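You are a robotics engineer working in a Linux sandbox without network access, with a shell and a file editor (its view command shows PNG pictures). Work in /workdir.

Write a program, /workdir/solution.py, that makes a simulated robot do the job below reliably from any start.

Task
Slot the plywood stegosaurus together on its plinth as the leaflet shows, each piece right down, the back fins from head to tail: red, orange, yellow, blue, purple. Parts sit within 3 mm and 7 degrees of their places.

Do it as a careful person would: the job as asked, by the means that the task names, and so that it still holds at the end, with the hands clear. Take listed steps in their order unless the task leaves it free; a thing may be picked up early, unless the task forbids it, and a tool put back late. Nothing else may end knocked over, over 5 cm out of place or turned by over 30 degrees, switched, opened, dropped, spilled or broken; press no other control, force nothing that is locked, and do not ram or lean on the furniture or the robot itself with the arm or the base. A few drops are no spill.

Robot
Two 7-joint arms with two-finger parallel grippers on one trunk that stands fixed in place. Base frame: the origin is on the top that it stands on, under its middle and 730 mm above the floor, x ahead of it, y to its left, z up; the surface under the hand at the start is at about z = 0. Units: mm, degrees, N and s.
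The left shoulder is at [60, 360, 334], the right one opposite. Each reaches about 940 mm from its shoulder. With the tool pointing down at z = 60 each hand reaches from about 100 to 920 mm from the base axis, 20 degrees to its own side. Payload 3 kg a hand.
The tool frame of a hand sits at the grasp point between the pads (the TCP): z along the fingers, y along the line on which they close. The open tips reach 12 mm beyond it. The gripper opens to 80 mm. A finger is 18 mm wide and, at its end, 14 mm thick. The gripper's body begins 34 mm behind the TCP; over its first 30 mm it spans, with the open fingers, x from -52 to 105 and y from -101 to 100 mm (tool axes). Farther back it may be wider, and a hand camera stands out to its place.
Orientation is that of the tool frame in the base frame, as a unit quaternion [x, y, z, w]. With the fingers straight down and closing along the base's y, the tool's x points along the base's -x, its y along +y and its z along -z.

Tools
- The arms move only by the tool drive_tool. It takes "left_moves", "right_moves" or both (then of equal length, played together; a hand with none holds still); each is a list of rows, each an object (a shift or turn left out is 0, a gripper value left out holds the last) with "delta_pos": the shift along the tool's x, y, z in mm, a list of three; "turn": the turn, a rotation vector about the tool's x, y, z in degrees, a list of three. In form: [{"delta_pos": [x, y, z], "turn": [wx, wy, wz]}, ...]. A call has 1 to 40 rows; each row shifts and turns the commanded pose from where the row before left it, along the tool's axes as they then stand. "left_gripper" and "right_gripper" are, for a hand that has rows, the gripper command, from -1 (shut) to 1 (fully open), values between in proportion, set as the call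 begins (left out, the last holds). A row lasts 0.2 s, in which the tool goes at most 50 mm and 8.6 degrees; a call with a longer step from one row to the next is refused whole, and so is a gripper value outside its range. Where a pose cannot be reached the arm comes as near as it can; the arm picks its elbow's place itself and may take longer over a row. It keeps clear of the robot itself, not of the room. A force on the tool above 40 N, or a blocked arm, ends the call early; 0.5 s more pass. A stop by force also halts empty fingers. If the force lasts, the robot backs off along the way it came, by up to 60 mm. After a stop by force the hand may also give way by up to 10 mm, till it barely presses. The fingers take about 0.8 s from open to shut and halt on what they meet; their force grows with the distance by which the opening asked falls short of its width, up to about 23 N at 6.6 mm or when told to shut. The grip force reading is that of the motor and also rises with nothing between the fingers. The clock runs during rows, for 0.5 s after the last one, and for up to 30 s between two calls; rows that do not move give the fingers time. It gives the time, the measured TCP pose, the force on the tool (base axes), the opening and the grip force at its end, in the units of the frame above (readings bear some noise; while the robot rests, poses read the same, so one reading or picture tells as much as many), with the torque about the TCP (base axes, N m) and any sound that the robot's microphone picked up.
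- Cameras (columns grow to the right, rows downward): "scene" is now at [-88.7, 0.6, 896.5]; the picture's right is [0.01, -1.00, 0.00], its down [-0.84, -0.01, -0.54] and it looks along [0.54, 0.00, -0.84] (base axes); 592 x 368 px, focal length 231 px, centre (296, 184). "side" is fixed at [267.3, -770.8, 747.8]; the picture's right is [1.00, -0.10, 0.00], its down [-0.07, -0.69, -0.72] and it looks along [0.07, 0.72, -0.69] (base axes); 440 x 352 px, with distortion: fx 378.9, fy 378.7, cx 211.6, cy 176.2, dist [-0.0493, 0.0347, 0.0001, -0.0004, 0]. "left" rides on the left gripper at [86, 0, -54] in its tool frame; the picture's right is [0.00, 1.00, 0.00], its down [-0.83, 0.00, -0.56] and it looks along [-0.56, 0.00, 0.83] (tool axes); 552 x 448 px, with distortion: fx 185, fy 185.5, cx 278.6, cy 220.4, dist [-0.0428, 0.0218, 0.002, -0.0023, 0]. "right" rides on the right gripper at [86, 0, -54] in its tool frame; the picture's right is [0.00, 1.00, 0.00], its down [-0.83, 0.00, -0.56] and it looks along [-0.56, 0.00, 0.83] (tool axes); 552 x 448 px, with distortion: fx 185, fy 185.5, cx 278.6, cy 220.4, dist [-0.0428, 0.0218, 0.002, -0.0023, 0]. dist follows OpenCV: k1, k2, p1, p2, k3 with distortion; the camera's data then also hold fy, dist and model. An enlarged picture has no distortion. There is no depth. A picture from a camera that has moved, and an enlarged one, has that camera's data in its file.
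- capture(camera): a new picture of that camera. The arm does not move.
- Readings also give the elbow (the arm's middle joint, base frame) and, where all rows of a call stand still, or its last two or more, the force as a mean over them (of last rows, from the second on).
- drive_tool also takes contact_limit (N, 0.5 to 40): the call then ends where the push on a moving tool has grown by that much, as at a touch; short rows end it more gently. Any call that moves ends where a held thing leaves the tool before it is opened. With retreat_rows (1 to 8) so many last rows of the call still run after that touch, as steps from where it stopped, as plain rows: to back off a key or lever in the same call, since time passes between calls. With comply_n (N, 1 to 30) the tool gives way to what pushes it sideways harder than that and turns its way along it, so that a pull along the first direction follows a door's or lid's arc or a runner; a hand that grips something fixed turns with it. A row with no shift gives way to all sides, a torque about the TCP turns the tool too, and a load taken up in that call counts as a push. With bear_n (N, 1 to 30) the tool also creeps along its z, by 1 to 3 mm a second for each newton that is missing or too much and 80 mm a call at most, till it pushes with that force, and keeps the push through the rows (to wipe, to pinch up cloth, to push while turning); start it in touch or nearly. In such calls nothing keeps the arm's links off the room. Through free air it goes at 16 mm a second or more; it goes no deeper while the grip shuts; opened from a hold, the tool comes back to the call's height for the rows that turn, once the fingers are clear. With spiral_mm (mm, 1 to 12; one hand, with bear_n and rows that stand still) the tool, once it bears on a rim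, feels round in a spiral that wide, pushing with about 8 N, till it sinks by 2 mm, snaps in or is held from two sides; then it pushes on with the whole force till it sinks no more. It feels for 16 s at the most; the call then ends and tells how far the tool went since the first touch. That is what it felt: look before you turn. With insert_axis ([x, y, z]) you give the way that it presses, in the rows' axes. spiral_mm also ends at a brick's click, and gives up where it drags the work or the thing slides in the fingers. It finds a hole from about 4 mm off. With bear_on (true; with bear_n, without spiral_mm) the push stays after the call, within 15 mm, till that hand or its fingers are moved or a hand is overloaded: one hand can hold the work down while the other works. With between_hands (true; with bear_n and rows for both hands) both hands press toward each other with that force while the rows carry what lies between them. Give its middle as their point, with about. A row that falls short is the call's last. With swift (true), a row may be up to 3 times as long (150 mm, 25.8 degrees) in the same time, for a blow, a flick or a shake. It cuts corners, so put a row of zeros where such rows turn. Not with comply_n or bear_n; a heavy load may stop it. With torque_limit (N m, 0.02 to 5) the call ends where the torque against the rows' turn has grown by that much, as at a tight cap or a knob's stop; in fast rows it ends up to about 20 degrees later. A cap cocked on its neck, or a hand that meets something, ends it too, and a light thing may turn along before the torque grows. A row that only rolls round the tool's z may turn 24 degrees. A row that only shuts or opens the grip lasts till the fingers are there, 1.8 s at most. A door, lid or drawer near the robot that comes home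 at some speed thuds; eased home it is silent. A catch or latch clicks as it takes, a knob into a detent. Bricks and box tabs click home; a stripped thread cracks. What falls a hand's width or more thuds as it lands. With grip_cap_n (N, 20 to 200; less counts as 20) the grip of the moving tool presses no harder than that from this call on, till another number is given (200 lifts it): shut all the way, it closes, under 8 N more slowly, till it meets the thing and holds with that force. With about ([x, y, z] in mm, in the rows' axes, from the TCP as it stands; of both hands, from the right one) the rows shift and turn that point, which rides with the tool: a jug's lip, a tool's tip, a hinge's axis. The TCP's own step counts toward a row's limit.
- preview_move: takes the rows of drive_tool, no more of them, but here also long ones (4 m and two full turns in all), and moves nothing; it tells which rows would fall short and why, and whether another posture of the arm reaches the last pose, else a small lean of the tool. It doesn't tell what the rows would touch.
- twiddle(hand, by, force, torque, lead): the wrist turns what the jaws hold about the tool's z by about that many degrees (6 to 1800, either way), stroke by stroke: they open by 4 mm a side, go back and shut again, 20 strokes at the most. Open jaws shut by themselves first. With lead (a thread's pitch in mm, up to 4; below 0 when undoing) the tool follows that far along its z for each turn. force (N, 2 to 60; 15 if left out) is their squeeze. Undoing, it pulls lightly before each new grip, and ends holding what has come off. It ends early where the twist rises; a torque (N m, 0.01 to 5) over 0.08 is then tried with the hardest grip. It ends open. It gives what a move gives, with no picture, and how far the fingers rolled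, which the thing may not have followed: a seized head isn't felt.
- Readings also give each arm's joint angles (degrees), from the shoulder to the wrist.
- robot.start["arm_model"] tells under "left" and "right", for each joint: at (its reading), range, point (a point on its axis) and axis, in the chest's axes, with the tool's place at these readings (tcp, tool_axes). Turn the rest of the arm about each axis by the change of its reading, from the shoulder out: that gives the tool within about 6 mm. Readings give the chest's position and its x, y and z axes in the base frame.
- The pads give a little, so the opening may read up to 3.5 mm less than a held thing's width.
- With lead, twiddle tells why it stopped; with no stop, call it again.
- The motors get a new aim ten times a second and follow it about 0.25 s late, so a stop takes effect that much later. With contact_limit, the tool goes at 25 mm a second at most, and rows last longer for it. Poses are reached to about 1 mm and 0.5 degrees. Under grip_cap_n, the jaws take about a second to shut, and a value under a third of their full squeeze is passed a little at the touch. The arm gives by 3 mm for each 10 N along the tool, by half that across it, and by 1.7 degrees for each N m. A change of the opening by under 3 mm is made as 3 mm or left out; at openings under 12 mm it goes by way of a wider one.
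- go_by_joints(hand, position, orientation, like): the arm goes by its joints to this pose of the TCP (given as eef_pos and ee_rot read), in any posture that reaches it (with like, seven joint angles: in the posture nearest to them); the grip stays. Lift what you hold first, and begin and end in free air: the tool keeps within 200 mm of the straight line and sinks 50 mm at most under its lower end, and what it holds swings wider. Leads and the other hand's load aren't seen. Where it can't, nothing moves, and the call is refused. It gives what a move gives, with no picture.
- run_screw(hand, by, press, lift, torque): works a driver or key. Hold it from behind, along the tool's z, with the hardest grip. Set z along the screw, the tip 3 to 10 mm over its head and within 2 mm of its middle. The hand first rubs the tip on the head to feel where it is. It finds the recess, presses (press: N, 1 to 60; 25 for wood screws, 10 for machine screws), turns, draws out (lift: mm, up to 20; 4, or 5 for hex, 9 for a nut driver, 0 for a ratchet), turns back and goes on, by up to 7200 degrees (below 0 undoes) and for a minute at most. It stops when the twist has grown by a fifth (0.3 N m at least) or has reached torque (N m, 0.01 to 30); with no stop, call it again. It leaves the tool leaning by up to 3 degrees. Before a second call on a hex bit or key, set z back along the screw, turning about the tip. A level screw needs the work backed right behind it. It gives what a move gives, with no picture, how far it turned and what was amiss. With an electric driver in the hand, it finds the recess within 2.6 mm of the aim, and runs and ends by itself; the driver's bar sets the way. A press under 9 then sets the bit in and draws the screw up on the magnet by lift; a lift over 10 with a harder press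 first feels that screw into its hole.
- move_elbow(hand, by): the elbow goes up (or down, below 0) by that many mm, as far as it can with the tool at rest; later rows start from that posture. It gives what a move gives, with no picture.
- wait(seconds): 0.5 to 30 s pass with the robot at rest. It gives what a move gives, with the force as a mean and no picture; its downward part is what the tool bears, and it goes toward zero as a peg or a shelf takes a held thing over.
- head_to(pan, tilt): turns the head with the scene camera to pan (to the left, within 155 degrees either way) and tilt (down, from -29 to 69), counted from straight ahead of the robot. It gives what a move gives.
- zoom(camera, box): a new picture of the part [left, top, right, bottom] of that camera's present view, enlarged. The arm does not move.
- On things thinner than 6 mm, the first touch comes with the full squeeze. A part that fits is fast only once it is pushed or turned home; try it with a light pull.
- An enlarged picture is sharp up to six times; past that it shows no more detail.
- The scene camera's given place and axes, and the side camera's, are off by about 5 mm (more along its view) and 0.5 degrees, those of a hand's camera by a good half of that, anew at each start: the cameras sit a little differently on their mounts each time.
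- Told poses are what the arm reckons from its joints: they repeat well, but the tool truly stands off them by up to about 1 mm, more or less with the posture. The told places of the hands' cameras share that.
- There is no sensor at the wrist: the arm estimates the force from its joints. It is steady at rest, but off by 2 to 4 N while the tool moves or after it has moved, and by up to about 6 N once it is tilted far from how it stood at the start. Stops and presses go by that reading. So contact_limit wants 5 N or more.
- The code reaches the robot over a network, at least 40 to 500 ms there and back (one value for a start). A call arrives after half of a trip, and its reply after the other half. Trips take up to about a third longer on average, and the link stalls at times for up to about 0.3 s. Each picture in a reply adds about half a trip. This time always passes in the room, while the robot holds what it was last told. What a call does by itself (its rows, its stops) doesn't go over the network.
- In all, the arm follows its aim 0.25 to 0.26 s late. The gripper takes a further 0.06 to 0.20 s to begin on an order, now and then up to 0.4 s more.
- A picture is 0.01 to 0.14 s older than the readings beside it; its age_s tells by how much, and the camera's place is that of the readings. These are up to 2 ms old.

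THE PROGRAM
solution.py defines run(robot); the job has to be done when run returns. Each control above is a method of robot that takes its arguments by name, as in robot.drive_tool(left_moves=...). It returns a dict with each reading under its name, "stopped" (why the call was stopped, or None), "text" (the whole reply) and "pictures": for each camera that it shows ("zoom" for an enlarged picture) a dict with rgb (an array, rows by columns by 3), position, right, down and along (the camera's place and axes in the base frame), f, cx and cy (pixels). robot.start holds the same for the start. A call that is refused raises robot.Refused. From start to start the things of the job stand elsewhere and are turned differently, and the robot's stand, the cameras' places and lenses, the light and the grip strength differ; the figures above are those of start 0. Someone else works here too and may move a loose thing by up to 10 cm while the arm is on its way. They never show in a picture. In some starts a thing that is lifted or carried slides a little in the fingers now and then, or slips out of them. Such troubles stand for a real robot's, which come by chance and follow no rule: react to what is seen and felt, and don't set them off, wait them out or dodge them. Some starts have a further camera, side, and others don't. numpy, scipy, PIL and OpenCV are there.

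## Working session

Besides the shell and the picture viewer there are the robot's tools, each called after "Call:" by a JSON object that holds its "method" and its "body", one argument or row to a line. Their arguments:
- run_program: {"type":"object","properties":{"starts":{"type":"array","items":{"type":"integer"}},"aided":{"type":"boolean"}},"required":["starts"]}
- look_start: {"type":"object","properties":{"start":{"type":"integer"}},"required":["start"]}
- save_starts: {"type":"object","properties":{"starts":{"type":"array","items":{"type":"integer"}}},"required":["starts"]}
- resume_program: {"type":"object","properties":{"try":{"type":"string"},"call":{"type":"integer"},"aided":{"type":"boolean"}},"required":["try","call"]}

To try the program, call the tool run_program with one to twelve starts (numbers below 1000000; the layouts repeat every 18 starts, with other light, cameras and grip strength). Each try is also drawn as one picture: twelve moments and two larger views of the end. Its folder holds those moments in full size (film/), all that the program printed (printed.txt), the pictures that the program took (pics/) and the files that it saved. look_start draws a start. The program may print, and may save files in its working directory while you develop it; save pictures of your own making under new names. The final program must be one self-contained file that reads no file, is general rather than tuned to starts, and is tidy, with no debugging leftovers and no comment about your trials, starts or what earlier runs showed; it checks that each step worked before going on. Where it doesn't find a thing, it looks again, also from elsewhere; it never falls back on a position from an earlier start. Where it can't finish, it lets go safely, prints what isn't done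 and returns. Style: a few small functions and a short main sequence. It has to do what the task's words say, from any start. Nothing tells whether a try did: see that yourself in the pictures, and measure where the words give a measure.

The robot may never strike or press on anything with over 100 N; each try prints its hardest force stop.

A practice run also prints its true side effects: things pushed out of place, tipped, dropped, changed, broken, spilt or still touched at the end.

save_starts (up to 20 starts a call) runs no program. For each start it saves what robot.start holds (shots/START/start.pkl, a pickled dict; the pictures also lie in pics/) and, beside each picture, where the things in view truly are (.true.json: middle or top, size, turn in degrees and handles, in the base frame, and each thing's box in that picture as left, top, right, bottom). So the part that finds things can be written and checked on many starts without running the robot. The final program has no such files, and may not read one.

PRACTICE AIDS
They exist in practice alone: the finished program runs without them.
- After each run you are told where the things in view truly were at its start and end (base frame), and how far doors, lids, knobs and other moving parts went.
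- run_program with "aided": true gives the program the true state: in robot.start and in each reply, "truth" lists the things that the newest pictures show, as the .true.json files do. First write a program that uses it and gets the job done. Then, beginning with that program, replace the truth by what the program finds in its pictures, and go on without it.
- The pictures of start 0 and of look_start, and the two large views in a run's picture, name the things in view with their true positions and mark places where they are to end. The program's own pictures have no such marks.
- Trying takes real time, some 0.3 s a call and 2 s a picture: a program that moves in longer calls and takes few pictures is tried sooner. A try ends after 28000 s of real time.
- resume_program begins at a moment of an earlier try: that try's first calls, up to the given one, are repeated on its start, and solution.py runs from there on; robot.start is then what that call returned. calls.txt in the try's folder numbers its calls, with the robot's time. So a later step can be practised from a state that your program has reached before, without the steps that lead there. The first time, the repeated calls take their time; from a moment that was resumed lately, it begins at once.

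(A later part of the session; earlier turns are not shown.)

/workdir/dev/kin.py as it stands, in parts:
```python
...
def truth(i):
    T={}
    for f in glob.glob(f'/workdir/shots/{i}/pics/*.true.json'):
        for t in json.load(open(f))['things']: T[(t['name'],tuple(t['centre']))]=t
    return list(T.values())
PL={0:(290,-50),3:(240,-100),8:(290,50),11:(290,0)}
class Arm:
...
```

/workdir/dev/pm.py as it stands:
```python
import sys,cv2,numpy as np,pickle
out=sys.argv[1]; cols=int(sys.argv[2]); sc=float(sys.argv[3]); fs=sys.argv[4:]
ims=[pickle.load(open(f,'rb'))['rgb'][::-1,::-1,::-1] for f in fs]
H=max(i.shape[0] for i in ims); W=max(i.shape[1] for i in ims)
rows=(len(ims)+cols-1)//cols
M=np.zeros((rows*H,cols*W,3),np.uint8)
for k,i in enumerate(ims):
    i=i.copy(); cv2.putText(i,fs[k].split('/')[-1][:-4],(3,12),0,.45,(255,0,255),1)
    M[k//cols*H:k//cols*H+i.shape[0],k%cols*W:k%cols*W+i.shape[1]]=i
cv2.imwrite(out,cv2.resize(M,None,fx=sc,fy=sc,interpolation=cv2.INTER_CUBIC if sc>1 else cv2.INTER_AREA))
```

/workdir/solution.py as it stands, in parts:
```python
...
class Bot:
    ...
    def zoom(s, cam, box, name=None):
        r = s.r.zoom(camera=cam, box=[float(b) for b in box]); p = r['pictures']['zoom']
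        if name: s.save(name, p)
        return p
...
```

Call:
{"method": "run_program", "body": {
  "starts": [0]
}}

```text
start 0: the program ran to its end; ended at 76 s after 46 calls; force stops 0; side effects: none; picture: runs/005_start0/film.png
truly, at the start (base frame, mm): leg piece middle [231.0, 245.0, 62.0], turned 16.0 degrees; leg piece middle [246.0, 191.0, 62.0], turned 16.0 degrees; stegosaurus body middle [426.0, 14.0, 57.0], turned -83.0 degrees; red back fin middle [321.0, -295.0, 38.0], turned 17.0 degrees; orange back fin middle [359.0, -421.0, 42.0], turned 17.0 degrees; yellow back fin middle [333.0, -337.0, 46.0], turned 17.0 degrees; blue back fin middle [308.0, -252.0, 44.0], turned 17.0 degrees; purple back fin middle [346.0, -379.0, 40.0], turned 17.0 degrees; stegosaurus leaflet middle [597.0, 265.0, 133.0], turned -94.0 degrees; fin rack middle [333.0, -337.0, 12.0], turned -73.0 degrees; body rack middle [426.0, 16.0, 12.0], turned 7.0 degrees
truly, at the end (base frame, mm): leg piece middle [231.0, 245.0, 62.0], turned 16.0 degrees; leg piece middle [246.0, 191.0, 62.0], turned 16.0 degrees; stegosaurus body middle [426.0, 14.0, 57.0], turned -83.0 degrees; red back fin middle [321.0, -295.0, 38.0], turned 17.0 degrees; orange back fin middle [360.0, -420.0, 42.0], turned 17.0 degrees; yellow back fin middle [335.0, -336.0, 46.0], turned 17.0 degrees; blue back fin middle [308.0, -252.0, 44.0], turned 17.0 degrees; purple back fin middle [346.0, -379.0, 40.0], turned 17.0 degrees; fin rack middle [334.0, -337.0, 12.0], turned -73.0 degrees; slate plinth middle [290.0, -50.0, 15.0], turned -90.0 degrees; body rack middle [426.0, 16.0, 12.0], turned 7.0 degrees
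-10.5] [309.9, -133.9, 169.5] [0.0, 1.0, 0.001, 0.0] [13.4, -21.5, 33.8, 166.3, 21.7, 33.8, 27.0] None 1.5 [-0.7, 0.7, -0.3]
D [0, 0, -10] [-0.1  0.  -9.8] [309.8, -133.9, 159.7] [0.001, 1.0, 0.001, -0.001] [12.8, -19.3, 34.5, 166.5, 21.3, 31.3, 27.4] None 1.4 [-1.3, 0.3, 0.6]
D [0, 0, 20] [-0.1 -0.2 20.3] [309.7, -134.1, 180.0] [0.0, 1.0, 0.001, 0.0] [14.0, -23.7, 33.0, 165.9, 21.9, 36.3, 26.8] None 1.4 [-0.5, 0.2, -0.3]
D [0, 0, 20] [ 0.8  0.1 20.2] [310.5, -134.0, 200.2] [0.0, 1.0, 0.001, 0.0] [14.6, -27.5, 31.6, 165.0, 21.8, 41.0, 26.5] None 1.3 [-0.2, -0.3, -1.6]
J [310, -234, 200] [309.6, -234.2, 200.0] [0.0, 0.887, -0.001, -0.461] [103.6, 56.1, -89.8, 137.3, 40.3, 114.7, -28.4] None 4.3 [0.4, 1.5, 0.4]
J [310, -234, 200] [310.4, -234.2, 199.9] [0.0, 0.887, -0.001, -0.462] [-76.8, -55.4, 90.6, 137.2, 40.0, 114.4, -28.0] None 6.0 [0.2, 1.1, 0.2]
J [310, -234, 200] [309.6, -233.8, 200.3] [0.001, 0.887, -0.001, -0.462] [-72.5, 59.0, 88.3, 140.9, -22.9, 95.3, 55.1] None 4.0 [0.3, 0.3, 0.4]
J [240, -320, 150] [239.7, -320.1, 150.3] [-0.001, 0.887, 0.001, -0.462] [-93.2, 71.9, 84.9, 154.1, -40.1, 102.3, 56.5] None 1.3 [0.1, 1.3, 0.4]
D [0, 0, -10] [ 0.5 -0.2 -9.5] [240.2, -320.3, 140.8] [-0.002, 0.887, 0.0, -0.462] [-92.4, 71.6, 83.1, 153.9, -41.5, 101.4, 56.1] None 1.4 [-0.2, 1.1, 0.5]
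D [0, 0, -10] [  0.    0.6 -10.8] [240.2, -319.7, 130.0] [-0.002, 0.887, 0.0, -0.462] [-91.5, 71.4, 81.2, 153.7, -42.9, 100.2, 55.8] None 1.3 [1.1, 0.9, 0.7]
D [0, 0, 20] [-0.5 -0.4 20.4] [239.7, -320.1, 150.4] [-0.001, 0.887, 0.0, -0.462] [-93.2, 71.7, 84.9, 154.1, -40.2, 102.3, 56.5] None 1.0 [0.1, 0.8, 0.1]
J [330, -320, 200] [329.6, -319.3, 200.4] [1.0, 0.0, 0.0, 0.002] [46.0, -51.7, -48.6, 173.4, -45.2, 56.3, -139.9] None 5.4 [0.0, -0.2, 0.4]
J [240, -320, 130] [239.6, -320.0, 129.8] [1.0, -0.003, 0.0, 0.002] [63.0, -10.0, -43.0, 164.4, 162.6, -24.0, 36.7] None 5.6 [0.4, 0.3, -0.5]
D [0, 0, -5] [ 0.1  0.  -4.3] [239.7, -320.0, 125.5] [1.0, -0.002, 0.0, 0.002] [63.8, -8.8, -44.2, 164.3, 163.5, -23.0, 35.3] None 1.4 [0.4, 0.2, -0.6]
D [0, 0, -5] [-0.2 -0.1 -5.1] [239.5, -320.1, 120.4] [1.0, -0.002, 0.0, 0.002] [65.4, -7.4, -46.3, 164.2, 164.8, -21.7, 33.6] None 1.4 [0.6, 0.2, -0.9]
D [100, 0, 60] [74.9 -0.2 43.4] [314.4, -320.3, 163.8] [1.0, -0.001, 0.003, 0.002] [85.7, -8.3, -71.4, 150.6, 164.9, -32.7, 27.5] None 1.5 [-0.7, 0.1, -0.5]
J [400, -320, 250] [400.0, -320.2, 250.0] [0.001, 1.0, 0.001, 0.002] [2.5, -30.5, 4.4, 161.8, 3.0, 48.5, 4.4] None 4.6 [-0.6, 0.7, -0.9]
```

```bash
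cd /workdir; P=$(ls -d runs/* | tail -1); grep -E "^(J|D|REF)" $P/printed.txt | cut -c1-230; python3 dev/pm.py pics/m.png 3 1.1 $P/hand?.pkl $P/fing80z.pkl $P/fing22.pkl
```

```text
J [380, -100, 260] [379.6, -100.0, 259.7] [-0.001, 1.0, 0.0, 0.0] [10.7, -20.1, 28.6, 149.1, 12.5, 49.4, 29.4] None 1.7 [-0.1, 0.0, -2.2]
J [380, -100, 260] [380.2, -99.9, 260.4] [-0.707, 0.707, -0.002, -0.001] [76.4, -22.0, -37.4, 148.7, -17.4, 50.5, -37.6] None 2.8 [-0.2, -0.4, -0.3]
D [0, 0, 0] [ 0.   0.  -0.1] [380.2, -99.9, 260.3] [-0.706, 0.708, -0.002, -0.001] [76.4, -22.0, -37.3, 148.7, -17.4, 50.4, -37.5] None 2.4 [-0.2, -0.4, -0.5]
J [330, 600, 350] [330.2, 600.1, 350.0] [0.0, 1.0, -0.001, 0.001] [-15.3, -37.5, -23.5, 148.4, -15.1, 67.4, -28.4] None 2.9 [1.3, -0.7, 2.2]
J [310, -134, 200] [310.0, -134.1, 199.7] [0.0, 1.0, 0.001, 0.0] [14.4, -27.5, 31.9, 165.0, 22.0, 40.9, 26.3] None 2.7 [0.0, 0.0, -1.0]
D [0, 0, 0] [0.3 0.1 0.7] [310.3, -134.0, 200.4] [0.0, 1.0, 0.001, 0.0] [14.4, -27.6, 31.9, 165.0, 22.0, 41.1, 26.4] None 0.7 [0.0, 0.1, -0.9]
D [0, 0, 0] [ 0.  -0.1 -0.1] [310.3, -134.1, 200.3] [0.0, 1.0, 0.001, 0.0] [14.4, -27.6, 31.9, 165.0, 22.0, 41.1, 26.4] None 0.8 [0.1, 0.1, -0.9]
D [0.3, 0, 0] [0.  0.  0.1] [310.3, -134.1, 200.4] [0.0, 1.0, 0.001, 0.0] [14.4, -27.6, 31.9, 165.0, 22.0, 41.1, 26.4] None 0.8 [-0.1, 0.1, -0.8]
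D [0.3, 0, 0] [0.  0.1 0. ] [310.3, -134.0, 200.4] [0.0, 1.0, 0.001, 0.0] [14.4, -27.6, 31.9, 165.0, 22.0, 41.1, 26.4] None 0.8 [0.1, 0.1, -0.8]
D [0.3, 0, 0] [ 0.9 -0.2 -0.3] [311.2, -134.2, 200.1] [0.0, 1.0, 0.001, -0.001] [14.2, -27.4, 31.8, 164.9, 21.9, 41.0, 26.3] None 0.7 [-0.2, 0.3, -1.0]
D [-0.3, 0, 0] [0. 0. 0.] [311.2, -134.2, 200.1] [0.0, 1.0, 0.001, 0.0] [14.3, -27.4, 31.9, 164.9, 21.9, 41.0, 26.3] None 0.8 [-0.2, 0.2, -0.9]
D [-0.3, 0, 0] [-1.2  0.2  0.1] [310.0, -134.0, 200.2] [0.0, 1.0, 0.001, 0.0] [14.4, -27.6, 31.9, 165.0, 22.0, 41.0, 26.4] None 0.9 [-0.1, 0.5, -1.1]
D [-0.3, 0, 0] [ 0.1 -0.1  0. ] [310.1, -134.1, 200.2] [0.0, 1.0, 0.001, 0.0] [14.4, -27.6, 31.9, 165.0, 22.0, 41.0, 26.4] None 0.8 [-0.1, 0.4, -1.2]
D [0, 0.3, 0] [0. 0. 0.] [310.1, -134.1, 200.2] [0.0, 1.0, 0.001, 0.0] [14.4, -27.6, 31.9, 165.0, 22.0, 41.0, 26.4] None 0.7 [0.0, 0.5, -1.2]
D [0, 0.3, 0] [0.  1.1 0. ] [310.1, -133.0, 200.2] [0.0, 1.0, 0.001, 0.0] [14.4, -27.4, 32.0, 164.9, 22.0, 41.0, 26.5] None 0.8 [0.0, 0.3, -1.4]
D [0, 0.3, 0] [ 0.1 -0.1  0.1] [310.2, -133.1, 200.3] [0.0, 1.0, 0.001, 0.0] [14.4, -27.5, 32.0, 164.9, 22.0, 41.0, 26.5] None 0.8 [-0.1, 0.4, -1.4]
D [0, -0.3, 0] [0.  0.1 0. ] [310.2, -133.0, 200.3] [0.0, 1.0, 0.001, 0.0] [14.4, -27.5, 32.0, 164.9, 22.0, 41.0, 26.5] None 0.7 [0.0, 0.3, -1.5]
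D [0, -0.3, 0] [-0.4 -0.8 -0.2] [309.8, -133.8, 200.1] [0.0, 1.0, 0.001, 0.0] [14.4, -27.5, 31.9, 165.0, 22.0, 41.0, 26.4] None 0.8 [-0.2, 0.3, -1.5]
D [0, -0.3, 0] [0. 0. 0.] [309.8, -133.8, 200.1] [0.0, 1.0, 0.001, 0.0] [14.4, -27.5, 31.9, 164.9, 22.0, 41.0, 26.4] None 0.8 [-0.3, 0.3, -1.4]
D [0, 0, -10] [ 0.3  0.  -9.9] [310.1, -133.8, 190.2] [0.0, 1.0, 0.001, 0.0] [14.1, -25.7, 32.5, 165.4, 22.0, 38.8, 26.6] None 1.3 [-0.8, 0.1, -0.3]
D [0, 0, -10] [  0.3   0.5 -10.2] [310.4, -133.3, 180.0] [0.0, 1.0, 0.001, -0.001] [13.7, -23.6, 33.1, 165.8, 21.8, 36.3, 26.8] None 1.4 [-1.1, 0.1, 0.1]
D [0, 0, -10] [ -0.5  -0.6 -10.5] [309.9, -133.9, 169.5] [0.0, 1.0, 0.001, 0.0] [13.4, -21.5, 33.8, 166.3, 21.7, 33.8, 27.0] None 1.5 [-0.7, 0.7, -0.3]
D [0, 0, -10] [-0.1  0.  -9.8] [309.8, -133.9, 159.7] [0.001, 1.0, 0.001, -0.001] [12.8, -19.3, 34.5, 166.5, 21.3, 31.3, 27.4] None 1.4 [-1.3, 0.3, 0.6]
D [0, 0, 20] [-0.1 -0.2 20.3] [309.7, -134.1, 180.0] [0.0, 1.0, 0.001, 0.0] [14.0, -23.7, 33.0, 165.9, 21.9, 36.3, 26.8] None 1.4 [-0.5, 0.2, -0.3]
D [0, 0, 20] [ 0.8  0.1 20.2] [310.5, -134.0, 200.2] [0.0, 1.0, 0.001, 0.0] [14.6, -27.5, 31.6, 165.0, 21.8, 41.0, 26.5] None 1.3 [-0.2, -0.3, -1.6]
J [310, -234, 200] [309.6, -234.2, 200.0] [0.0, 0.887, -0.001, -0.461] [103.6, 56.1, -89.8, 137.3, 40.3, 114.7, -28.4] None 4.3 [0.4, 1.5, 0.4]
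J [310, -234, 200] [310.4, -234.2, 199.9] [0.0, 0.887, -0.001, -0.462] [-76.8, -55.4, 90.6, 137.2, 40.0, 114.4, -28.0] None 6.0 [0.2, 1.1, 0.2]
J [310, -234, 200] [309.6, -233.8, 200.3] [0.001, 0.887, -0.001, -0.462] [-72.5, 59.0, 88.3, 140.9, -22.9, 95.3, 55.1] None 4.0 [0.3, 0.3, 0.4]
J [240, -320, 150] [239.7, -320.1, 150.3] [-0.001, 0.887, 0.001, -0.462] [-93.2, 71.9, 84.9, 154.1, -40.1, 102.3, 56.5] None 1.3 [0.1, 1.3, 0.4]
D [0, 0, -10] [ 0.5 -0.2 -9.5] [240.2, -320.3, 140.8] [-0.002, 0.887, 0.0, -0.462] [-92.4, 71.6, 83.1, 153.9, -41.5, 101.4, 56.1] None 1.4 [-0.2, 1.1, 0.5]
D [0, 0, -10] [  0.    0.6 -10.8] [240.2, -319.7, 130.0] [-0.002, 0.887, 0.0, -0.462] [-91.5, 71.4, 81.2, 153.7, -42.9, 100.2, 55.8] None 1.3 [1.1, 0.9, 0.7]
D [0, 0, 20] [-0.5 -0.4 20.4] [239.7, -320.1, 150.4] [-0.001, 0.887, 0.0, -0.462] [-93.2, 71.7, 84.9, 154.1, -40.2, 102.3, 56.5] None 1.0 [0.1, 0.8, 0.1]
J [330, -320, 200] [329.6, -319.3, 200.4] [1.0, 0.0, 0.0, 0.002] [46.0, -51.7, -48.6, 173.4, -45.2, 56.3, -139.9] None 5.4 [0.0, -0.2, 0.4]
J [240, -320, 130] [239.6, -320.0, 129.8] [1.0, -0.003, 0.0, 0.002] [63.0, -10.0, -43.0, 164.4, 162.6, -24.0, 36.7] None 5.6 [0.4, 0.3, -0.5]
D [0, 0, -5] [ 0.1  0.  -4.3] [239.7, -320.0, 125.5] [1.0, -0.002, 0.0, 0.002] [63.8, -8.8, -44.2, 164.3, 163.5, -23.0, 35.3] None 1.4 [0.4, 0.2, -0.6]
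D [0, 0, -5] [-0.2 -0.1 -5.1] [239.5, -320.1, 120.4] [1.0, -0.002, 0.0, 0.002] [65.4, -7.4, -46.3, 164.2, 164.8, -21.7, 33.6] None 1.4 [0.6, 0.2, -0.9]
D [100, 0, 60] [74.9 -0.2 43.4] [314.4, -320.3, 163.8] [1.0, -0.001, 0.003, 0.002] [85.7, -8.3, -71.4, 150.6, 164.9, -32.7, 27.5] None 1.5 [-0.7, 0.1, -0.5]
J [400, -320, 250] [400.0, -320.2, 250.0] [0.001, 1.0, 0.001, 0.002] [2.5, -30.5, 4.4, 161.8, 3.0, 48.5, 4.4] None 4.6 [-0.6, 0.7, -0.9]
```

View /workdir/pics/m.png

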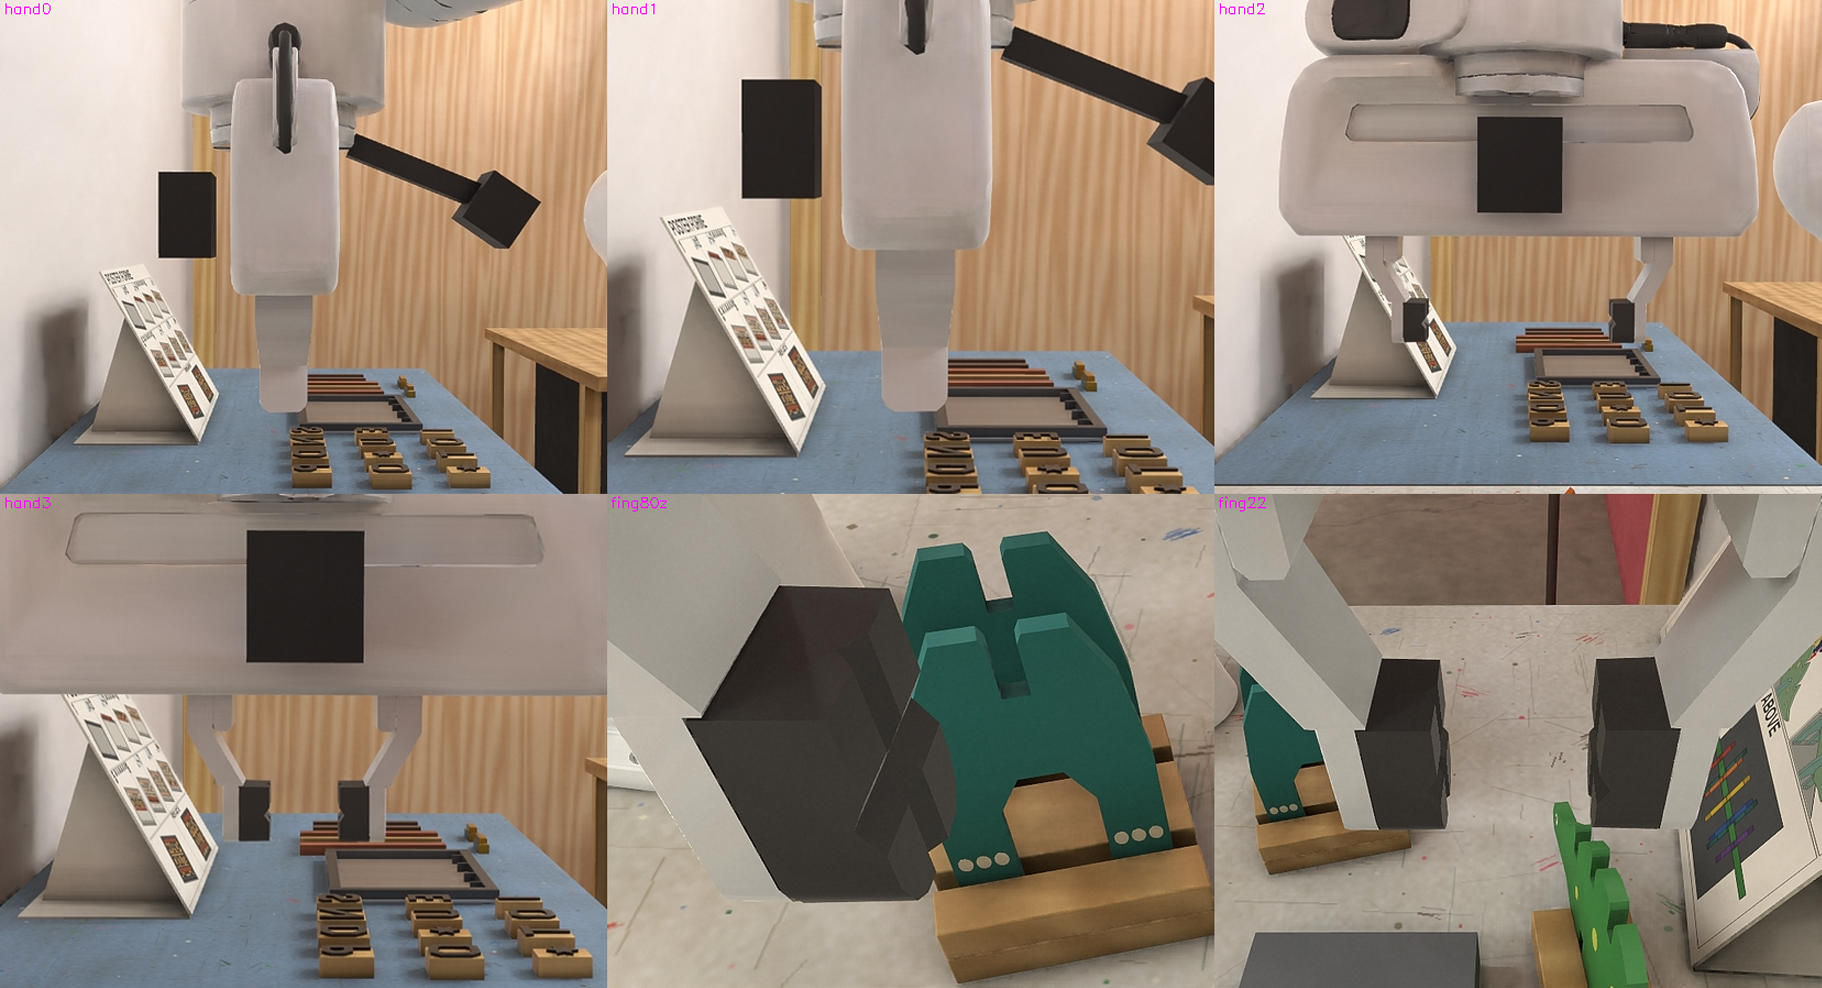

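```bash
cd /workdir; cat > dev/p1_geometry.py <<'EOF'
"""Slots the plywood stegosaurus together: legs, body, then the fins from head to tail.

Every piece is a flat outline 9 mm thick. Its pose is found by laying that outline over
the pictures, in the rack, in the fingers and on the model. Poses are 4 x 4 matrices.
"""
import cv2
import numpy as np
from scipy.spatial.transform import Rotation


class Trouble(Exception):
    """A step did not work out."""


# ---------------------------------------------------------------- poses

def shift(x=0.0, y=0.0, z=0.0):
    pose = np.eye(4)
    pose[:3, 3] = x, y, z
    return pose


def turn(x=0.0, y=0.0, z=0.0):
    """The turn by a rotation vector in degrees."""
    pose = np.eye(4)
    pose[:3, :3] = Rotation.from_rotvec([x, y, z], degrees=True).as_matrix()
    return pose


inv = np.linalg.inv
norm = np.linalg.norm


def put(pose, points):
    return np.asarray(points) @ pose[:3, :3].T + pose[:3, 3]


def offset(a, b):
    """The shift and the rotation vector that lead from pose a to pose b, in a's axes."""
    step = inv(a) @ b
    return step[:3, 3], Rotation.from_matrix(step[:3, :3]).as_rotvec(degrees=True)


def near(a, b, mm, degrees):
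    moved, turned = offset(a, b)
    return norm(moved) < mm and norm(turned) < degrees


def yaw_of(pose):
    return np.degrees(np.arctan2(pose[1, 0], pose[0, 0]))


def raised(pose, mm):
    return shift(z=mm) @ pose


# ---------------------------------------------------------------- shapes

class Solid:
    """A counter-clockwise outline in x and z, drawn out to y = -half and y = half."""

    def __init__(self, outline, half=4.5, colour=None, spacing=1.5, grooves=()):
        self.outline = np.array(outline, float)
        self.half, self.colour = half, colour
        self.sides = np.roll(self.outline, -1, 0) - self.outline
        x, z = self.outline.T
        self.corners = np.array([np.c_[x, np.full(len(x), y), z] for y in (-half, half)])
        self.middle = np.array([0, 0, (z.min() + z.max()) / 2])
        self.radius = norm(self.corners - self.middle, axis=2).max()
        self.height = z.max()
        self.samples = np.concatenate([self._sample(*edge, spacing) for edge in self._edges(grooves)])

    def _edges(self, grooves):
        """Each edge as its two ends and the normals of the two faces that meet in it."""
        normals = np.c_[self.sides[:, 1], 0 * self.sides[:, 0], -self.sides[:, 0]]
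        normals /= norm(normals, axis=1)[:, None]
        for i, normal in enumerate(normals):
            for rim, y in zip(self.corners, (-1, 1)):
                yield rim[i], rim[(i + 1) % len(rim)], normal, (0, y, 0)
            yield *self.corners[:, i], normal, normals[i - 1]
        for rim in np.array(grooves, float):
            for a, b in zip(rim, np.roll(rim, -1, 0)):
                yield a, b, (0, 0, 1), np.cross(b - a, (0, 0, -1)) / norm(b - a) * -1

    @staticmethod
    def _sample(a, b, first, second, spacing):
        length = norm(b - a)
        count = max(2, round(length / spacing))
        along = (np.arange(count) + 0.75) / (count + 0.5)
        return [(a + t * (b - a), (b - a) / length, first, second) for t in along]

    def hides(self, points, eye):
        """Which of the points it hides from the eye, both in its own frame."""
        ray = eye - points
        rise = np.where(abs(ray[:, 1:2]) < 1e-9, 1e-9, ray[:, 1:2])
        span = np.sort(([-self.half, self.half] - points[:, 1:2]) / rise, axis=1).clip(0, 1)
        flat = ray[:, None, ::2]
        to_corner = self.outline - points[:, None, ::2]
        scale = cross2(flat, self.sides) + 1e-12
        on_ray, on_side = cross2(to_corner, self.sides) / scale, cross2(to_corner, flat) / scale
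        crossed = (on_side >= 0) & (on_side < 1) & (on_ray > span[:, :1])
        entered = (crossed & (on_ray < span[:, 1:])).any(1) | (crossed.sum(1) % 2 == 1)
        return entered & (span[:, 1] > span[:, 0])


def cross2(a, b):
    return a[..., 0] * b[..., 1] - a[..., 1] * b[..., 0]


def mirrored(half):
    return half + [(-x, z) for x, z in half[::-1] if x]


def notch(x, bottom, mouth):
    """A 9.7 mm slot with an eased mouth, cut down from above or up from below."""
    s = np.sign(mouth - bottom)
    wall = [(6.85, mouth), (4.85, mouth - 3 * s), (4.85, bottom)]
    return [(x + s * u, z) for u, z in mirrored(wall)]


def fin(colour, scale):
    lobe = [(scale * x, 14 + scale * z) for x, z in ((38.1, 22.4), (28, 53.7), (7.7, 33.4), (0, 17.9))]
    return Solid(notch(0, 14, 0) + mirrored([(19, 0), (20, 14)] + lobe), colour=colour)


FIN_SCALES = {'red': 0.7, 'orange': 0.86, 'yellow': 1.0, 'blue': 0.93, 'purple': 0.77}
BACK_SLOTS = [(-84, 49, 65), (-42, 68, 84), (0, 74, 90), (42, 68, 84), (84, 49, 65)]
BACK = [notch(*slot) for slot in BACK_SLOTS]
LEG = Solid(mirrored([(8, 50), (17, 38), (17, 0), (38.5, 0), (40, 1.5), (40, 50), (34, 80), (22, 99),
                      (6.85, 99), (4.85, 96), (4.85, 79)]), colour='teal')
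BODY = Solid([(-165, 17), (-158, 9), (-105, 13), (-75, 0), *notch(-50, 20, 0), *notch(50, 20, 0), (75, 0),
              (105, 14), (140, 25), (170, 44), (135, 41), (108, 51), *BACK[4], (63, 77), *BACK[3], (21, 89),
              *BACK[2], (-21, 89), *BACK[1], (-63, 77), *BACK[0], (-108, 51), (-128, 37), (-160, 28)],
             colour='green', spacing=2)
PLINTH = Solid([(-120, 0), (120, 0), (120, 30), (-120, 30)], half=65, spacing=2.5,
               grooves=[[(x - 5.9, -41.5, 30), (x + 5.9, -41.5, 30), (x + 5.9, 41.5, 30), (x - 5.9, 41.5, 30)]
                        for x in (-50, 50)])
PAD = Solid([(-8.8, -6), (8.8, -6), (8.8, 9), (6, 12), (-6, 12), (-8.8, 9)], half=5, spacing=0.8)
FINGER = Solid([(9, -6), (18, -24), (8, -26), (8, -35), (28, -35), (28, -22), (15, -5), (14.5, 12.5), (9, 12.5)],
               half=11)
PALM = Solid([(-19, -100), (19, -100), (19, -33), (-19, -33)], half=102, spacing=50)

SOLIDS = {'front legs': LEG, 'hind legs': LEG, 'body': BODY, **{c: fin(c, k) for c, k in FIN_SCALES.items()}}
LEG_FLOOR = 16
BODY_FLOOR = LEG_FLOOR + 79 - 20
SEATS = {'front legs': shift(-50, 0, LEG_FLOOR) @ turn(z=90), 'hind legs': shift(50, 0, LEG_FLOOR) @ turn(z=90),
         'body': shift(z=BODY_FLOOR),
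         **{c: shift(x, 0, BODY_FLOOR + z - 14) @ turn(z=90) for c, (x, z, _) in zip(FIN_SCALES, BACK_SLOTS)}}
RACK_FLOOR, RACK_TOP = 12, 24

EOF
cat > dev/p3_arm.py <<'EOF'

# ---------------------------------------------------------------- arms

HAND_BALLS = np.array([(0, y, -55, 24) for y in (-80, -40, 0, 40, 80)] +
                      [(0, 0, -3, 16), (88, 0, -58, 22), (-40, 0, -62, 24)], float)
LINK_RADII = np.array([62, 62, 62, 62, 55, 52, 50, 50, 52, 52, 52, 52, 48, 50], float)
MAST = np.array([(0, 0, z, 45) for z in range(0, 900, 50)], float)


class Arm:
    """One arm's kinematics, for many postures at once, and its moves."""

    def __init__(self, robot, hand):
        self.robot, self.hand = robot, hand
        model, chest = robot.start['arm_model'][hand], np.array(robot.start['chest position'])
        self.zero, self.limits = np.radians(model['at']), np.radians(model['range']).T
        self.points = np.array(model['point']) + chest
        self.axes = np.array(model['axis']) / norm(model['axis'], axis=1)[:, None]
        self.home = shift(*(chest + model['tcp']))
        self.home[:3, :3] = Rotation.from_matrix(np.transpose(model['tool_axes'])).as_matrix()
        self.side = np.sign(self.points[0, 1])
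        self.base = np.array([(*self.points[0, :2], z, 78) for z in range(40, 360, 60)])
        self.seeds = np.random.default_rng(0).uniform(*self.limits, (160, 7))
        self.note(robot.start)
        self.aim = self.pose

    def note(self, reply):
        self.pose = shift(*reply[self.hand + '_eef_pos'])
        self.pose[:3, :3] = Rotation.from_quat(reply[self.hand + '_ee_rot']).as_matrix()
        self.posture = np.radians(reply[self.hand + '_joint angles'])
        self.gap = reply[self.hand + '_finger_gap']
        self.force = np.array(reply[self.hand + '_wrist_force'])
        self.stopped = reply['stopped']

    def forward(self, postures):
        """The tool's poses, and each joint's point and axis."""
        axes_now, place = np.eye(3)[None], np.zeros((len(postures), 3))
        points, axes = [], []
        for point, axis, angle in zip(self.points, self.axes, (postures - self.zero).T[..., None, None]):
            points.append(axes_now @ point + place)
            axes.append(axes_now @ axis + 0 * place)
            spin = np.cross(np.eye(3), axis)
            axes_now = axes_now @ (np.eye(3) + np.sin(angle) * spin + (1 - np.cos(angle)) * (spin @ spin))
            place = points[-1] - axes_now @ point
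        links = np.tile(np.eye(4), (len(postures), 1, 1))
        links[:, :3, :3], links[:, :3, 3] = axes_now, place
        return links @ self.home, np.stack(points, 1), np.stack(axes, 1)

    def solve(self, goal, postures, rounds):
        """Draws the postures to the goal; tells which got there."""
        for _ in range(rounds):
            tools, points, axes = self.forward(postures)
            twist = Rotation.from_matrix(goal[:3, :3] @ tools[:, :3, :3].transpose(0, 2, 1)).as_rotvec()
            miss = np.c_[(goal[:3, 3] - tools[:, :3, 3]) / 300, twist]
            slope = np.concatenate([np.cross(axes, tools[:, None, :3, 3] - points) / 300, axes], 2)
            pull = np.linalg.solve(slope.transpose(0, 2, 1) @ slope + 1e-3 * np.eye(6), miss[..., None])
            step = (slope @ pull)[..., 0]
            step /= np.maximum(1, 2 * abs(step).max(1, keepdims=True))
            postures = (postures + step).clip(self.limits[0] + 0.02, self.limits[1] - 0.02)
        return postures, norm(miss, axis=1) < 3e-3

    def balls(self, postures, load=()):
        """Balls (x, y, z, radius) that cover the links, then the hand and its load."""
        tools, points, axes = self.forward(postures)
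        shoulder, upper, elbow, wrist = (points[:, j] for j in (0, 2, 3, 4))
        fore = axes[:, 4] * np.sign(np.sum(axes[:, 4] * (wrist - elbow), 1, keepdims=True))
        tcp, down = tools[:, :3, 3], tools[:, :3, 2]
        links = [(shoulder + upper) / 2, (shoulder + 3 * upper) / 4, elbow + 40 * axes[:, 3], elbow - 40 * axes[:, 3],
                 wrist - 300 * fore, wrist - 210 * fore, wrist - 120 * fore + 45 * axes[:, 5],
                 wrist - 120 * fore - 45 * axes[:, 5], wrist + 55 * axes[:, 5], wrist - 55 * axes[:, 5], wrist,
                 tcp - 207 * down, tcp - 255 * down, tcp - 140 * down]
        carried = np.array([*HAND_BALLS, *load])
        centres = np.concatenate([np.stack(links, 1), tcp[:, None] + carried[:, :3] @ tools[:, :3, :3].transpose(0, 2, 1)], 1)
        radii = np.broadcast_to(np.r_[LINK_RADII, carried[:, 3]][:, None], (*centres.shape[:2], 1))
        return np.concatenate([centres, radii], 2)

    def slide(self, goal, speed=30.0, gap=None, **options):
        """Takes the tool straight to the goal, at so many mm a row."""
        moved, turned = offset(self.aim, goal)
        count = int(min(40, max(1, np.ceil(norm(moved) / speed), np.ceil(norm(turned) / 7))))
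        rows = [{'delta_pos': (turn(*(-turned * i / count))[:3, :3] @ moved / count).tolist(),
                 'turn': (turned / count).tolist()} for i in range(count)]
        if gap is not None:
            options[self.hand + '_gripper'] = gap / 40 - 1
        self.note(self.robot.drive_tool(**{self.hand + '_moves': rows}, **options))
        self.aim = self.pose if self.stopped or not near(self.pose, goal, 12, 6) else goal
        return not self.stopped

    def grip(self, gap):
        self.slide(self.aim, gap=gap)

    def swing(self, posture):
        """Takes the arm to the posture by its joints."""
        goal = self.forward(posture[None])[0][0]
        try:
            self.note(self.robot.go_by_joints(
                hand=self.hand, position=goal[:3, 3].tolist(), like=np.degrees(posture).tolist(),
                orientation=Rotation.from_matrix(goal[:3, :3]).as_quat().tolist()))
        except self.robot.Refused as refusal:
            raise Trouble(f'the {self.hand} arm cannot go that way ({refusal})')
        self.aim = self.pose if self.stopped else goal
        if self.stopped:
            raise Trouble(f'the {self.hand} arm was stopped on its way ({self.stopped})')


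def least_gap(balls, others):
    gaps = norm(balls[:, :, None, :3] - others[:, :3], axis=3) - others[:, 3]
    return gaps.min(2) - balls[..., 3]


class Planner:
    """Chooses postures and ways that keep an arm off its stops, the robot and the things."""

    def __init__(self, arms):
        self.arms = arms
        self.things = np.array([(0, 0, -1000, 1)], float)
        self.back = 450

    def cost(self, arm, postures, load=(), floor=None):
        """With a floor, the hand and its load keep above it and off the things as well."""
        other = self.arms['left' if arm.hand == 'right' else 'right']
        balls = arm.balls(postures, load)
        x, y, z, radius = balls.transpose(2, 0, 1)
        gaps = np.minimum(least_gap(balls, np.r_[MAST, other.base, other.balls(other.posture[None])[0]]),
                          np.minimum(760 - x, 850 - abs(y)) - radius)
        gaps[:, 5:] = np.minimum(gaps[:, 5:], least_gap(balls[:, 5:], arm.base) + 10)
        clear = np.minimum(least_gap(balls, self.things), z - radius - np.full(z.shape[1], floor or 60))
        if floor is None:
            clear[:, len(LINK_RADII):] = np.inf
        leaflet = np.maximum(0.87 * (self.back - x) + 0.5 * z, z - 275) - radius
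        margins = np.degrees(np.minimum(postures - arm.limits[0], arm.limits[1] - postures))
        return (((14 - margins).clip(0) / 4) ** 2).sum(1) + (((45 - gaps.min(1)).clip(0) / 10) ** 2
                + ((20 - clear.min(1)).clip(0) / 6) ** 2 + ((20 - leaflet.min(1)).clip(0) / 20) ** 2
                + ((60 - np.degrees(postures[:, 3])).clip(0) / 8) ** 2)

    def postures(self, arm, poses):
        """The postures at the first pose from which the arm follows the others, and their costs."""
        first, ok = arm.solve(poses[0], np.r_[arm.posture[None], arm.seeds], 35)
        first = now = first[ok]
        if not len(first):
            return first, np.zeros(0)
        costs = self.cost(arm, first)
        for pose in poses[1:]:
            later, ok = arm.solve(pose, now, 8)
            costs = np.maximum(costs, self.cost(arm, later) + np.where(ok, 0, np.inf))
            costs += 2 * (abs(later - now).max(1) - 0.4).clip(0)
            now = later
        return first[np.isfinite(costs)], costs[np.isfinite(costs)]

    def route(self, arm, goal, load, floor):
        """The postures to pass on the best of some ways to the goal."""
        rng = np.random.default_rng(1)
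        mix = np.linspace(0, 1, 14)[:, None]
        best, via, spread = np.inf, (arm.posture + goal) / 2, 0.0
        for attempt in range(150):
            trial = (via + spread * rng.normal(size=7)).clip(*arm.limits)
            way = np.r_[arm.posture + mix * (trial - arm.posture), trial + mix * (goal - trial)]
            costs = self.cost(arm, way, load, floor)
            excess = (costs - max(costs[0], costs[-1])).clip(0)
            total = excess.max() + excess.mean() + 0.5 * norm(np.diff(way, axis=0), axis=1).sum()
            if total < best:
                best, via, chosen, worst = total, trial, way, excess.max()
            if worst < 0.5:
                break
            spread = rng.uniform(0.05, 0.6)
        return chosen, worst
EOF
cat > dev/t_plan.py <<'EOF'
import sys,time,pickle; sys.path.insert(0,'dev')
exec(open('dev/p1_geometry.py').read()); exec(open('dev/p3_arm.py').read())
from kin import truth,PL
np.set_printoptions(suppress=True,linewidth=190,precision=0)
class R: pass
def tool_on(x,z,lean,cam): return shift(x,0,z)@turn(y=lean)@turn(y=180)@turn(z=0 if cam>0 else 180)
for i in map(int,sys.argv[1:]):
    r=R(); r.start=pickle.load(open(f'shots/{i}/start.pkl','rb')); arms={h:Arm(r,h) for h in('left','right')}; P=Planner(arms)
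    for a in arms.values():
        q,c=P.postures(a,[shift(300,a.side*640,330)@turn(y=180)]); a.posture=q[np.argmin(c+abs(q-a.posture).sum(1)*.3)]
    T=truth(i); pl=[t['centre'][:2] for t in T if 'plinth' in t['name']]; pl=shift(*(pl[0] if pl else PL[i]))@turn(z=-90)
    legs=[t for t in T if t['name']=='leg piece']
    for name in ['front legs','body','red','orange','purple']:
        t=legs[0] if 'legs' in name else [t for t in T if name+' back' in t['name'] or t['name']=='stegosaurus '+name][0]
        at=shift(*t['centre'][:2],12)@turn(z=t['yaw']); seat=pl@SEATS[name]
        if name=='body': G={'0':tool_on(0,63,0,1),'0f':tool_on(0,63,0,-1)}
        elif 'legs' in name: G={'0':tool_on(0,72,0,1),'0f':tool_on(0,72,0,-1),'25':tool_on(6,72,25,1),'45':tool_on(12,72,45,1)}
        else: G={'0':tool_on(18,42,0,1),'0f':tool_on(-18,42,0,-1),'30':tool_on(20,44,30,1),'55':tool_on(22,45,55,1)}
        out=[]
        t0=time.time()
        for h,a in arms.items():
            for g,Tg in G.items():
                c=[]
                for base,hs in((at,(140,90,45,0)),(seat,(120,80,40,0))):
                    q,cc=P.postures(a,[raised(base@Tg,u) for u in hs]); c.append(cc.min() if len(cc) else 99)
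                out.append(f'{h[0]}{g}:{min(c[0],99):.0f}/{min(c[1],99):.0f}')
        print(i,name[:6].ljust(6),at[:2,3],' '.join(out),f'{time.time()-t0:.1f}s')
EOF
python3 dev/t_plan.py 0 3 5 6 8 11 12 15 17
```

```text
0 front  [231. 245.] l0:99/0 l0f:99/0 l25:8/0 l45:0/0 r0:0/0 r0f:0/0 r25:0/0 r45:0/0 0.9s
0 body   [426.  14.] l0:2/0 l0f:2/0 r0:2/0 r0f:2/0 0.5s
0 red    [ 321. -295.] l0:0/0 l0f:0/0 l30:0/0 l55:5/0 r0:5/0 r0f:99/0 r30:0/0 r55:5/0 0.9s
0 orange [ 359. -421.] l0:99/0 l0f:99/0 l30:99/0 l55:99/0 r0:0/0 r0f:4/0 r30:0/0 r55:16/0 0.9s
0 purple [ 346. -379.] l0:3/0 l0f:2/0 l30:99/0 l55:99/0 r0:2/0 r0f:9/1 r30:0/0 r55:12/0 0.9s
3 front  [131. 203.] l0:99/0 l0f:99/0 l25:99/0 l45:11/0 r0:26/0 r0f:26/0 r25:13/0 r45:5/0 0.9s
3 body   [385. -74.] l0:0/0 l0f:0/0 r0:0/1 r0f:0/1 0.4s
3 red    [ 293. -371.] l0:0/0 l0f:0/0 l30:16/0 l55:99/0 r0:99/0 r0f:99/0 r30:0/0 r55:2/0 0.9s
3 orange [ 306. -503.] l0:99/0 l0f:99/0 l30:99/0 l55:99/0 r0:3/0 r0f:9/0 r30:0/0 r55:4/0 0.9s
3 purple [ 302. -459.] l0:99/0 l0f:99/0 l30:99/0 l55:99/0 r0:7/10 r0f:99/99 r30:0/0 r55:3/0 0.8sTraceback (most recent call last):
  File "/workdir/dev/t_plan.py", line 11, in <module>
    T=truth(i); pl=[t['centre'][:2] for t in T if 'plinth' in t['name']]; pl=shift(*(pl[0] if pl else PL[i]))@turn(z=-90)
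                                                                                                      ~~^^^
KeyError: 5
```

```bash
cd /workdir; sed -i 's/PL={0:(290,-50),/PL={5:(290,50),15:(290,50),0:(290,-50),/' dev/kin.py; python3 dev/t_plan.py 5 6 8 10 11 12 15 17
```

```text
5 front  [374. 354.] l0:1/0 l0f:1/0 l25:0/0 l45:3/0 r0:1/0 r0f:1/0 r25:99/0 r45:99/0 0.9s
5 body   [439.  36.] l0:4/0 l0f:4/0 r0:4/0 r0f:4/0 0.5s
5 red    [ 349. -234.] l0:0/0 l0f:0/1 l30:0/0 l55:6/0 r0:0/0 r0f:3/0 r30:0/0 r55:6/0 0.9s
5 orange [ 421. -345.] l0:3/0 l0f:4/0 l30:6/0 l55:99/0 r0:1/0 r0f:0/0 r30:4/0 r55:30/0 1.0s
5 purple [ 397. -308.] l0:0/0 l0f:0/0 l30:1/0 l55:20/0 r0:0/0 r0f:0/0 r30:1/0 r55:20/0 1.0s
6 front  [309. 113.] l0:0/0 l0f:0/0 l25:0/0 l45:0/0 r0:0/0 r0f:0/0 r25:0/0 r45:0/0 1.0s
6 body   [409. -97.] l0:0/0 l0f:0/0 r0:0/1 r0f:0/1 0.4s
6 red    [ 216. -433.] l0:99/0 l0f:77/0 l30:99/0 l55:99/0 r0:99/0 r0f:99/0 r30:2/0 r55:0/0 0.8s
6 orange [ 176. -559.] l0:99/0 l0f:99/0 l30:99/0 l55:99/0 r0:99/0 r0f:99/0 r30:0/0 r55:0/0 0.8s
6 purple [ 189. -517.] l0:99/0 l0f:99/0 l30:99/0 l55:99/0 r0:99/7 r0f:99/99 r30:0/0 r55:0/0 0.8s
8 front  [257. 372.] l0:99/0 l0f:99/0 l25:4/0 l45:0/0 r0:8/0 r0f:0/0 r25:99/0 r45:99/0 0.8s
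8 body   [446. -44.] l0:5/0 l0f:5/0 r0:5/0 r0f:5/0 0.4s
8 red    [ 252. -175.] l0:0/0 l0f:0/1 l30:0/0 l55:0/0 r0:5/0 r0f:99/0 r30:0/0 r55:0/0 0.8s
8 orange [ 311. -294.] l0:0/0 l0f:0/0 l30:0/0 l55:2/0 r0:7/0 r0f:99/0 r30:0/0 r55:2/0 0.8s
8 purple [ 291. -254.] l0:0/0 l0f:0/0 l30:0/0 l55:0/0 r0:8/0 r0f:99/0 r30:0/0 r55:0/0 0.8s
10 front  [181. 146.] l0:99/0 l0f:99/0 l25:0/0 l45:0/0 r0:14/0 r0f:0/0 r25:0/0 r45:0/0 0.9s
10 body   [ 431. -216.] l0:3/0 l0f:3/0 r0:3/1 r0f:3/1 0.4s
10 red    [ 264. -373.] l0:1/0 l0f:0/0 l30:99/0 l55:99/0 r0:99/0 r0f:99/0 r30:0/0 r55:0/0 0.8s
10 orange [ 260. -505.] l0:99/0 l0f:99/0 l30:99/0 l55:99/0 r0:99/0 r0f:99/0 r30:0/0 r55:0/0 0.8s
10 purple [ 261. -461.] l0:99/0 l0f:99/0 l30:99/0 l55:99/0 r0:99/7 r0f:99/99 r30:0/0 r55:0/0 0.7s
11 front  [186. 231.] l0:99/0 l0f:99/0 l25:99/0 l45:2/0 r0:4/0 r0f:4/0 r25:0/0 r45:0/0 0.8s
11 body   [431.  53.] l0:3/0 l0f:3/0 r0:3/0 r0f:3/0 0.4s
11 red    [ 208. -274.] l0:12/0 l0f:7/0 l30:0/0 l55:0/0 r0:99/0 r0f:99/0 r30:4/0 r55:0/0 0.8s
11 orange [ 223. -405.] l0:16/0 l0f:34/0 l30:99/0 l55:99/0 r0:99/0 r0f:99/0 r30:3/0 r55:0/0 0.8s
11 purple [ 218. -361.] l0:32/0 l0f:22/0 l30:2/0 l55:4/0 r0:99/0 r0f:99/0 r30:4/0 r55:0/0 0.8s
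12 front  [211. 261.] l0:99/0 l0f:99/0 l25:6/0 l45:0/0 r0:27/0 r0f:0/0 r25:2/0 r45:0/0 0.8s
12 body   [432. -30.] l0:3/0 l0f:3/0 r0:3/0 r0f:3/0 0.4s
12 red    [ 233. -292.] l0:2/0 l0f:1/0 l30:0/0 l55:1/0 r0:99/0 r0f:99/0 r30:2/0 r55:0/0 0.9s
12 orange [ 214. -422.] l0:56/0 l0f:60/0 l30:99/0 l55:99/0 r0:99/0 r0f:99/0 r30:3/0 r55:0/0 0.8s
12 purple [ 220. -379.] l0:29/0 l0f:19/0 l30:99/0 l55:99/0 r0:99/0 r0f:99/1 r30:3/0 r55:0/0 0.8s
15 front  [286. 377.] l0:99/0 l0f:99/0 l25:1/0 l45:0/0 r0:0/0 r0f:0/0 r25:99/0 r45:99/0 0.7s
15 body   [435.  14.] l0:3/0 l0f:3/0 r0:3/0 r0f:3/0 0.4s
15 red    [ 257. -180.] l0:0/0 l0f:0/1 l30:0/0 l55:0/0 r0:8/0 r0f:99/0 r30:0/0 r55:0/0 0.8s
15 orange [ 214. -304.] l0:7/0 l0f:12/0 l30:0/0 l55:99/0 r0:99/0 r0f:99/0 r30:8/0 r55:0/0 0.8s
15 purple [ 228. -263.] l0:0/0 l0f:4/0 l30:0/0 l55:3/0 r0:99/0 r0f:99/0 r30:4/0 r55:0/0 0.8s
17 front  [203. 256.] l0:99/0 l0f:99/0 l25:99/0 l45:4/0 r0:10/0 r0f:10/0 r25:1/0 r45:0/0 0.9s
17 body   [379.  28.] l0:0/0 l0f:0/0 r0:0/0 r0f:0/0 0.4s
17 red    [ 303. -223.] l0:0/0 l0f:0/1 l30:0/0 l55:4/0 r0:4/0 r0f:10/0 r30:0/0 r55:4/0 0.9s
17 orange [ 286. -354.] l0:0/0 l0f:0/0 l30:99/0 l55:99/0 r0:99/0 r0f:99/0 r30:0/0 r55:1/0 0.8s
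17 purple [ 292. -310.] l0:0/0 l0f:0/0 l30:0/0 l55:99/0 r0:99/0 r0f:99/1 r30:0/0 r55:2/0 0.9s
```

```bash
cd /workdir; cat dev/p1_geometry.py dev/p3_arm.py > solution.py; cat >> solution.py <<'EOF'

import pickle
def run(robot):
    arms={h:Arm(robot,h) for h in('left','right')}; P=Planner(arms)
    D={'start':{k:v for k,v in robot.start.items()}}
    def Z(name,cam,box):
        r=robot.zoom(camera=cam,box=box); D[name]=r['pictures']['zoom']; D[name]['truth']=r.get('truth')
        if cam in arms: D[name]['tool']=arms[cam].pose; D[name]['gap']=arms[cam].gap
    def go(a,T):
        q,c=P.postures(a,[T]); g=q[np.argmin(c+abs(q-a.posture).sum(1)*.5)]
        way,w=P.route(a,g,(),150)
        for k in (13,27): a.swing(way[k])
        print(a.hand,np.round(T[:3,3]),round(w,1),np.round(np.degrees(a.posture-g)),np.round(a.pose[:3,3]-T[:3,3],1))
    for a in arms.values():
        a.slide(raised(a.aim,max(0,370-a.aim[2,3])))
    for a in arms.values():
        go(a,shift(320,a.side*620,340)@turn(y=180))
    robot.head_to(pan=0,tilt=64)
    Z('s0','scene',[130,100,310,260]); Z('s1','scene',[220,110,380,230]); Z('s2','scene',[300,110,480,260])
    for h,a in arms.items():
        Z(h+'pad',h,[160,230,400,380])
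    pl=[t for k in D if k!='start' for t in D[k]['truth'] if 'plinth' in t['name']]
    c=np.array(pl[0]['centre'][:2] if pl else (290,0)); D['plinth']=c
    for h,a in arms.items():
        for k,(yaw,lean,dx,dy) in enumerate([(0,0,20,0),(70,0,0,20),(-70,0,0,-20),(0,40,30,0),(0,-20,-20,0)]):
            go(a,shift(c[0]+dx,c[1]+dy,180)@turn(z=yaw)@turn(y=180+lean))
            Z(f'{h}pl{k}',h,[80,30,470,340])
        go(a,shift(380,a.side*300,260)@turn(y=200))
        Z(h+'over',h,[60,20,490,370])
        go(a,shift(320,a.side*620,340)@turn(y=180))
    pickle.dump(D,open('data.pkl','wb'))
EOF
```

```text
(no output)
```

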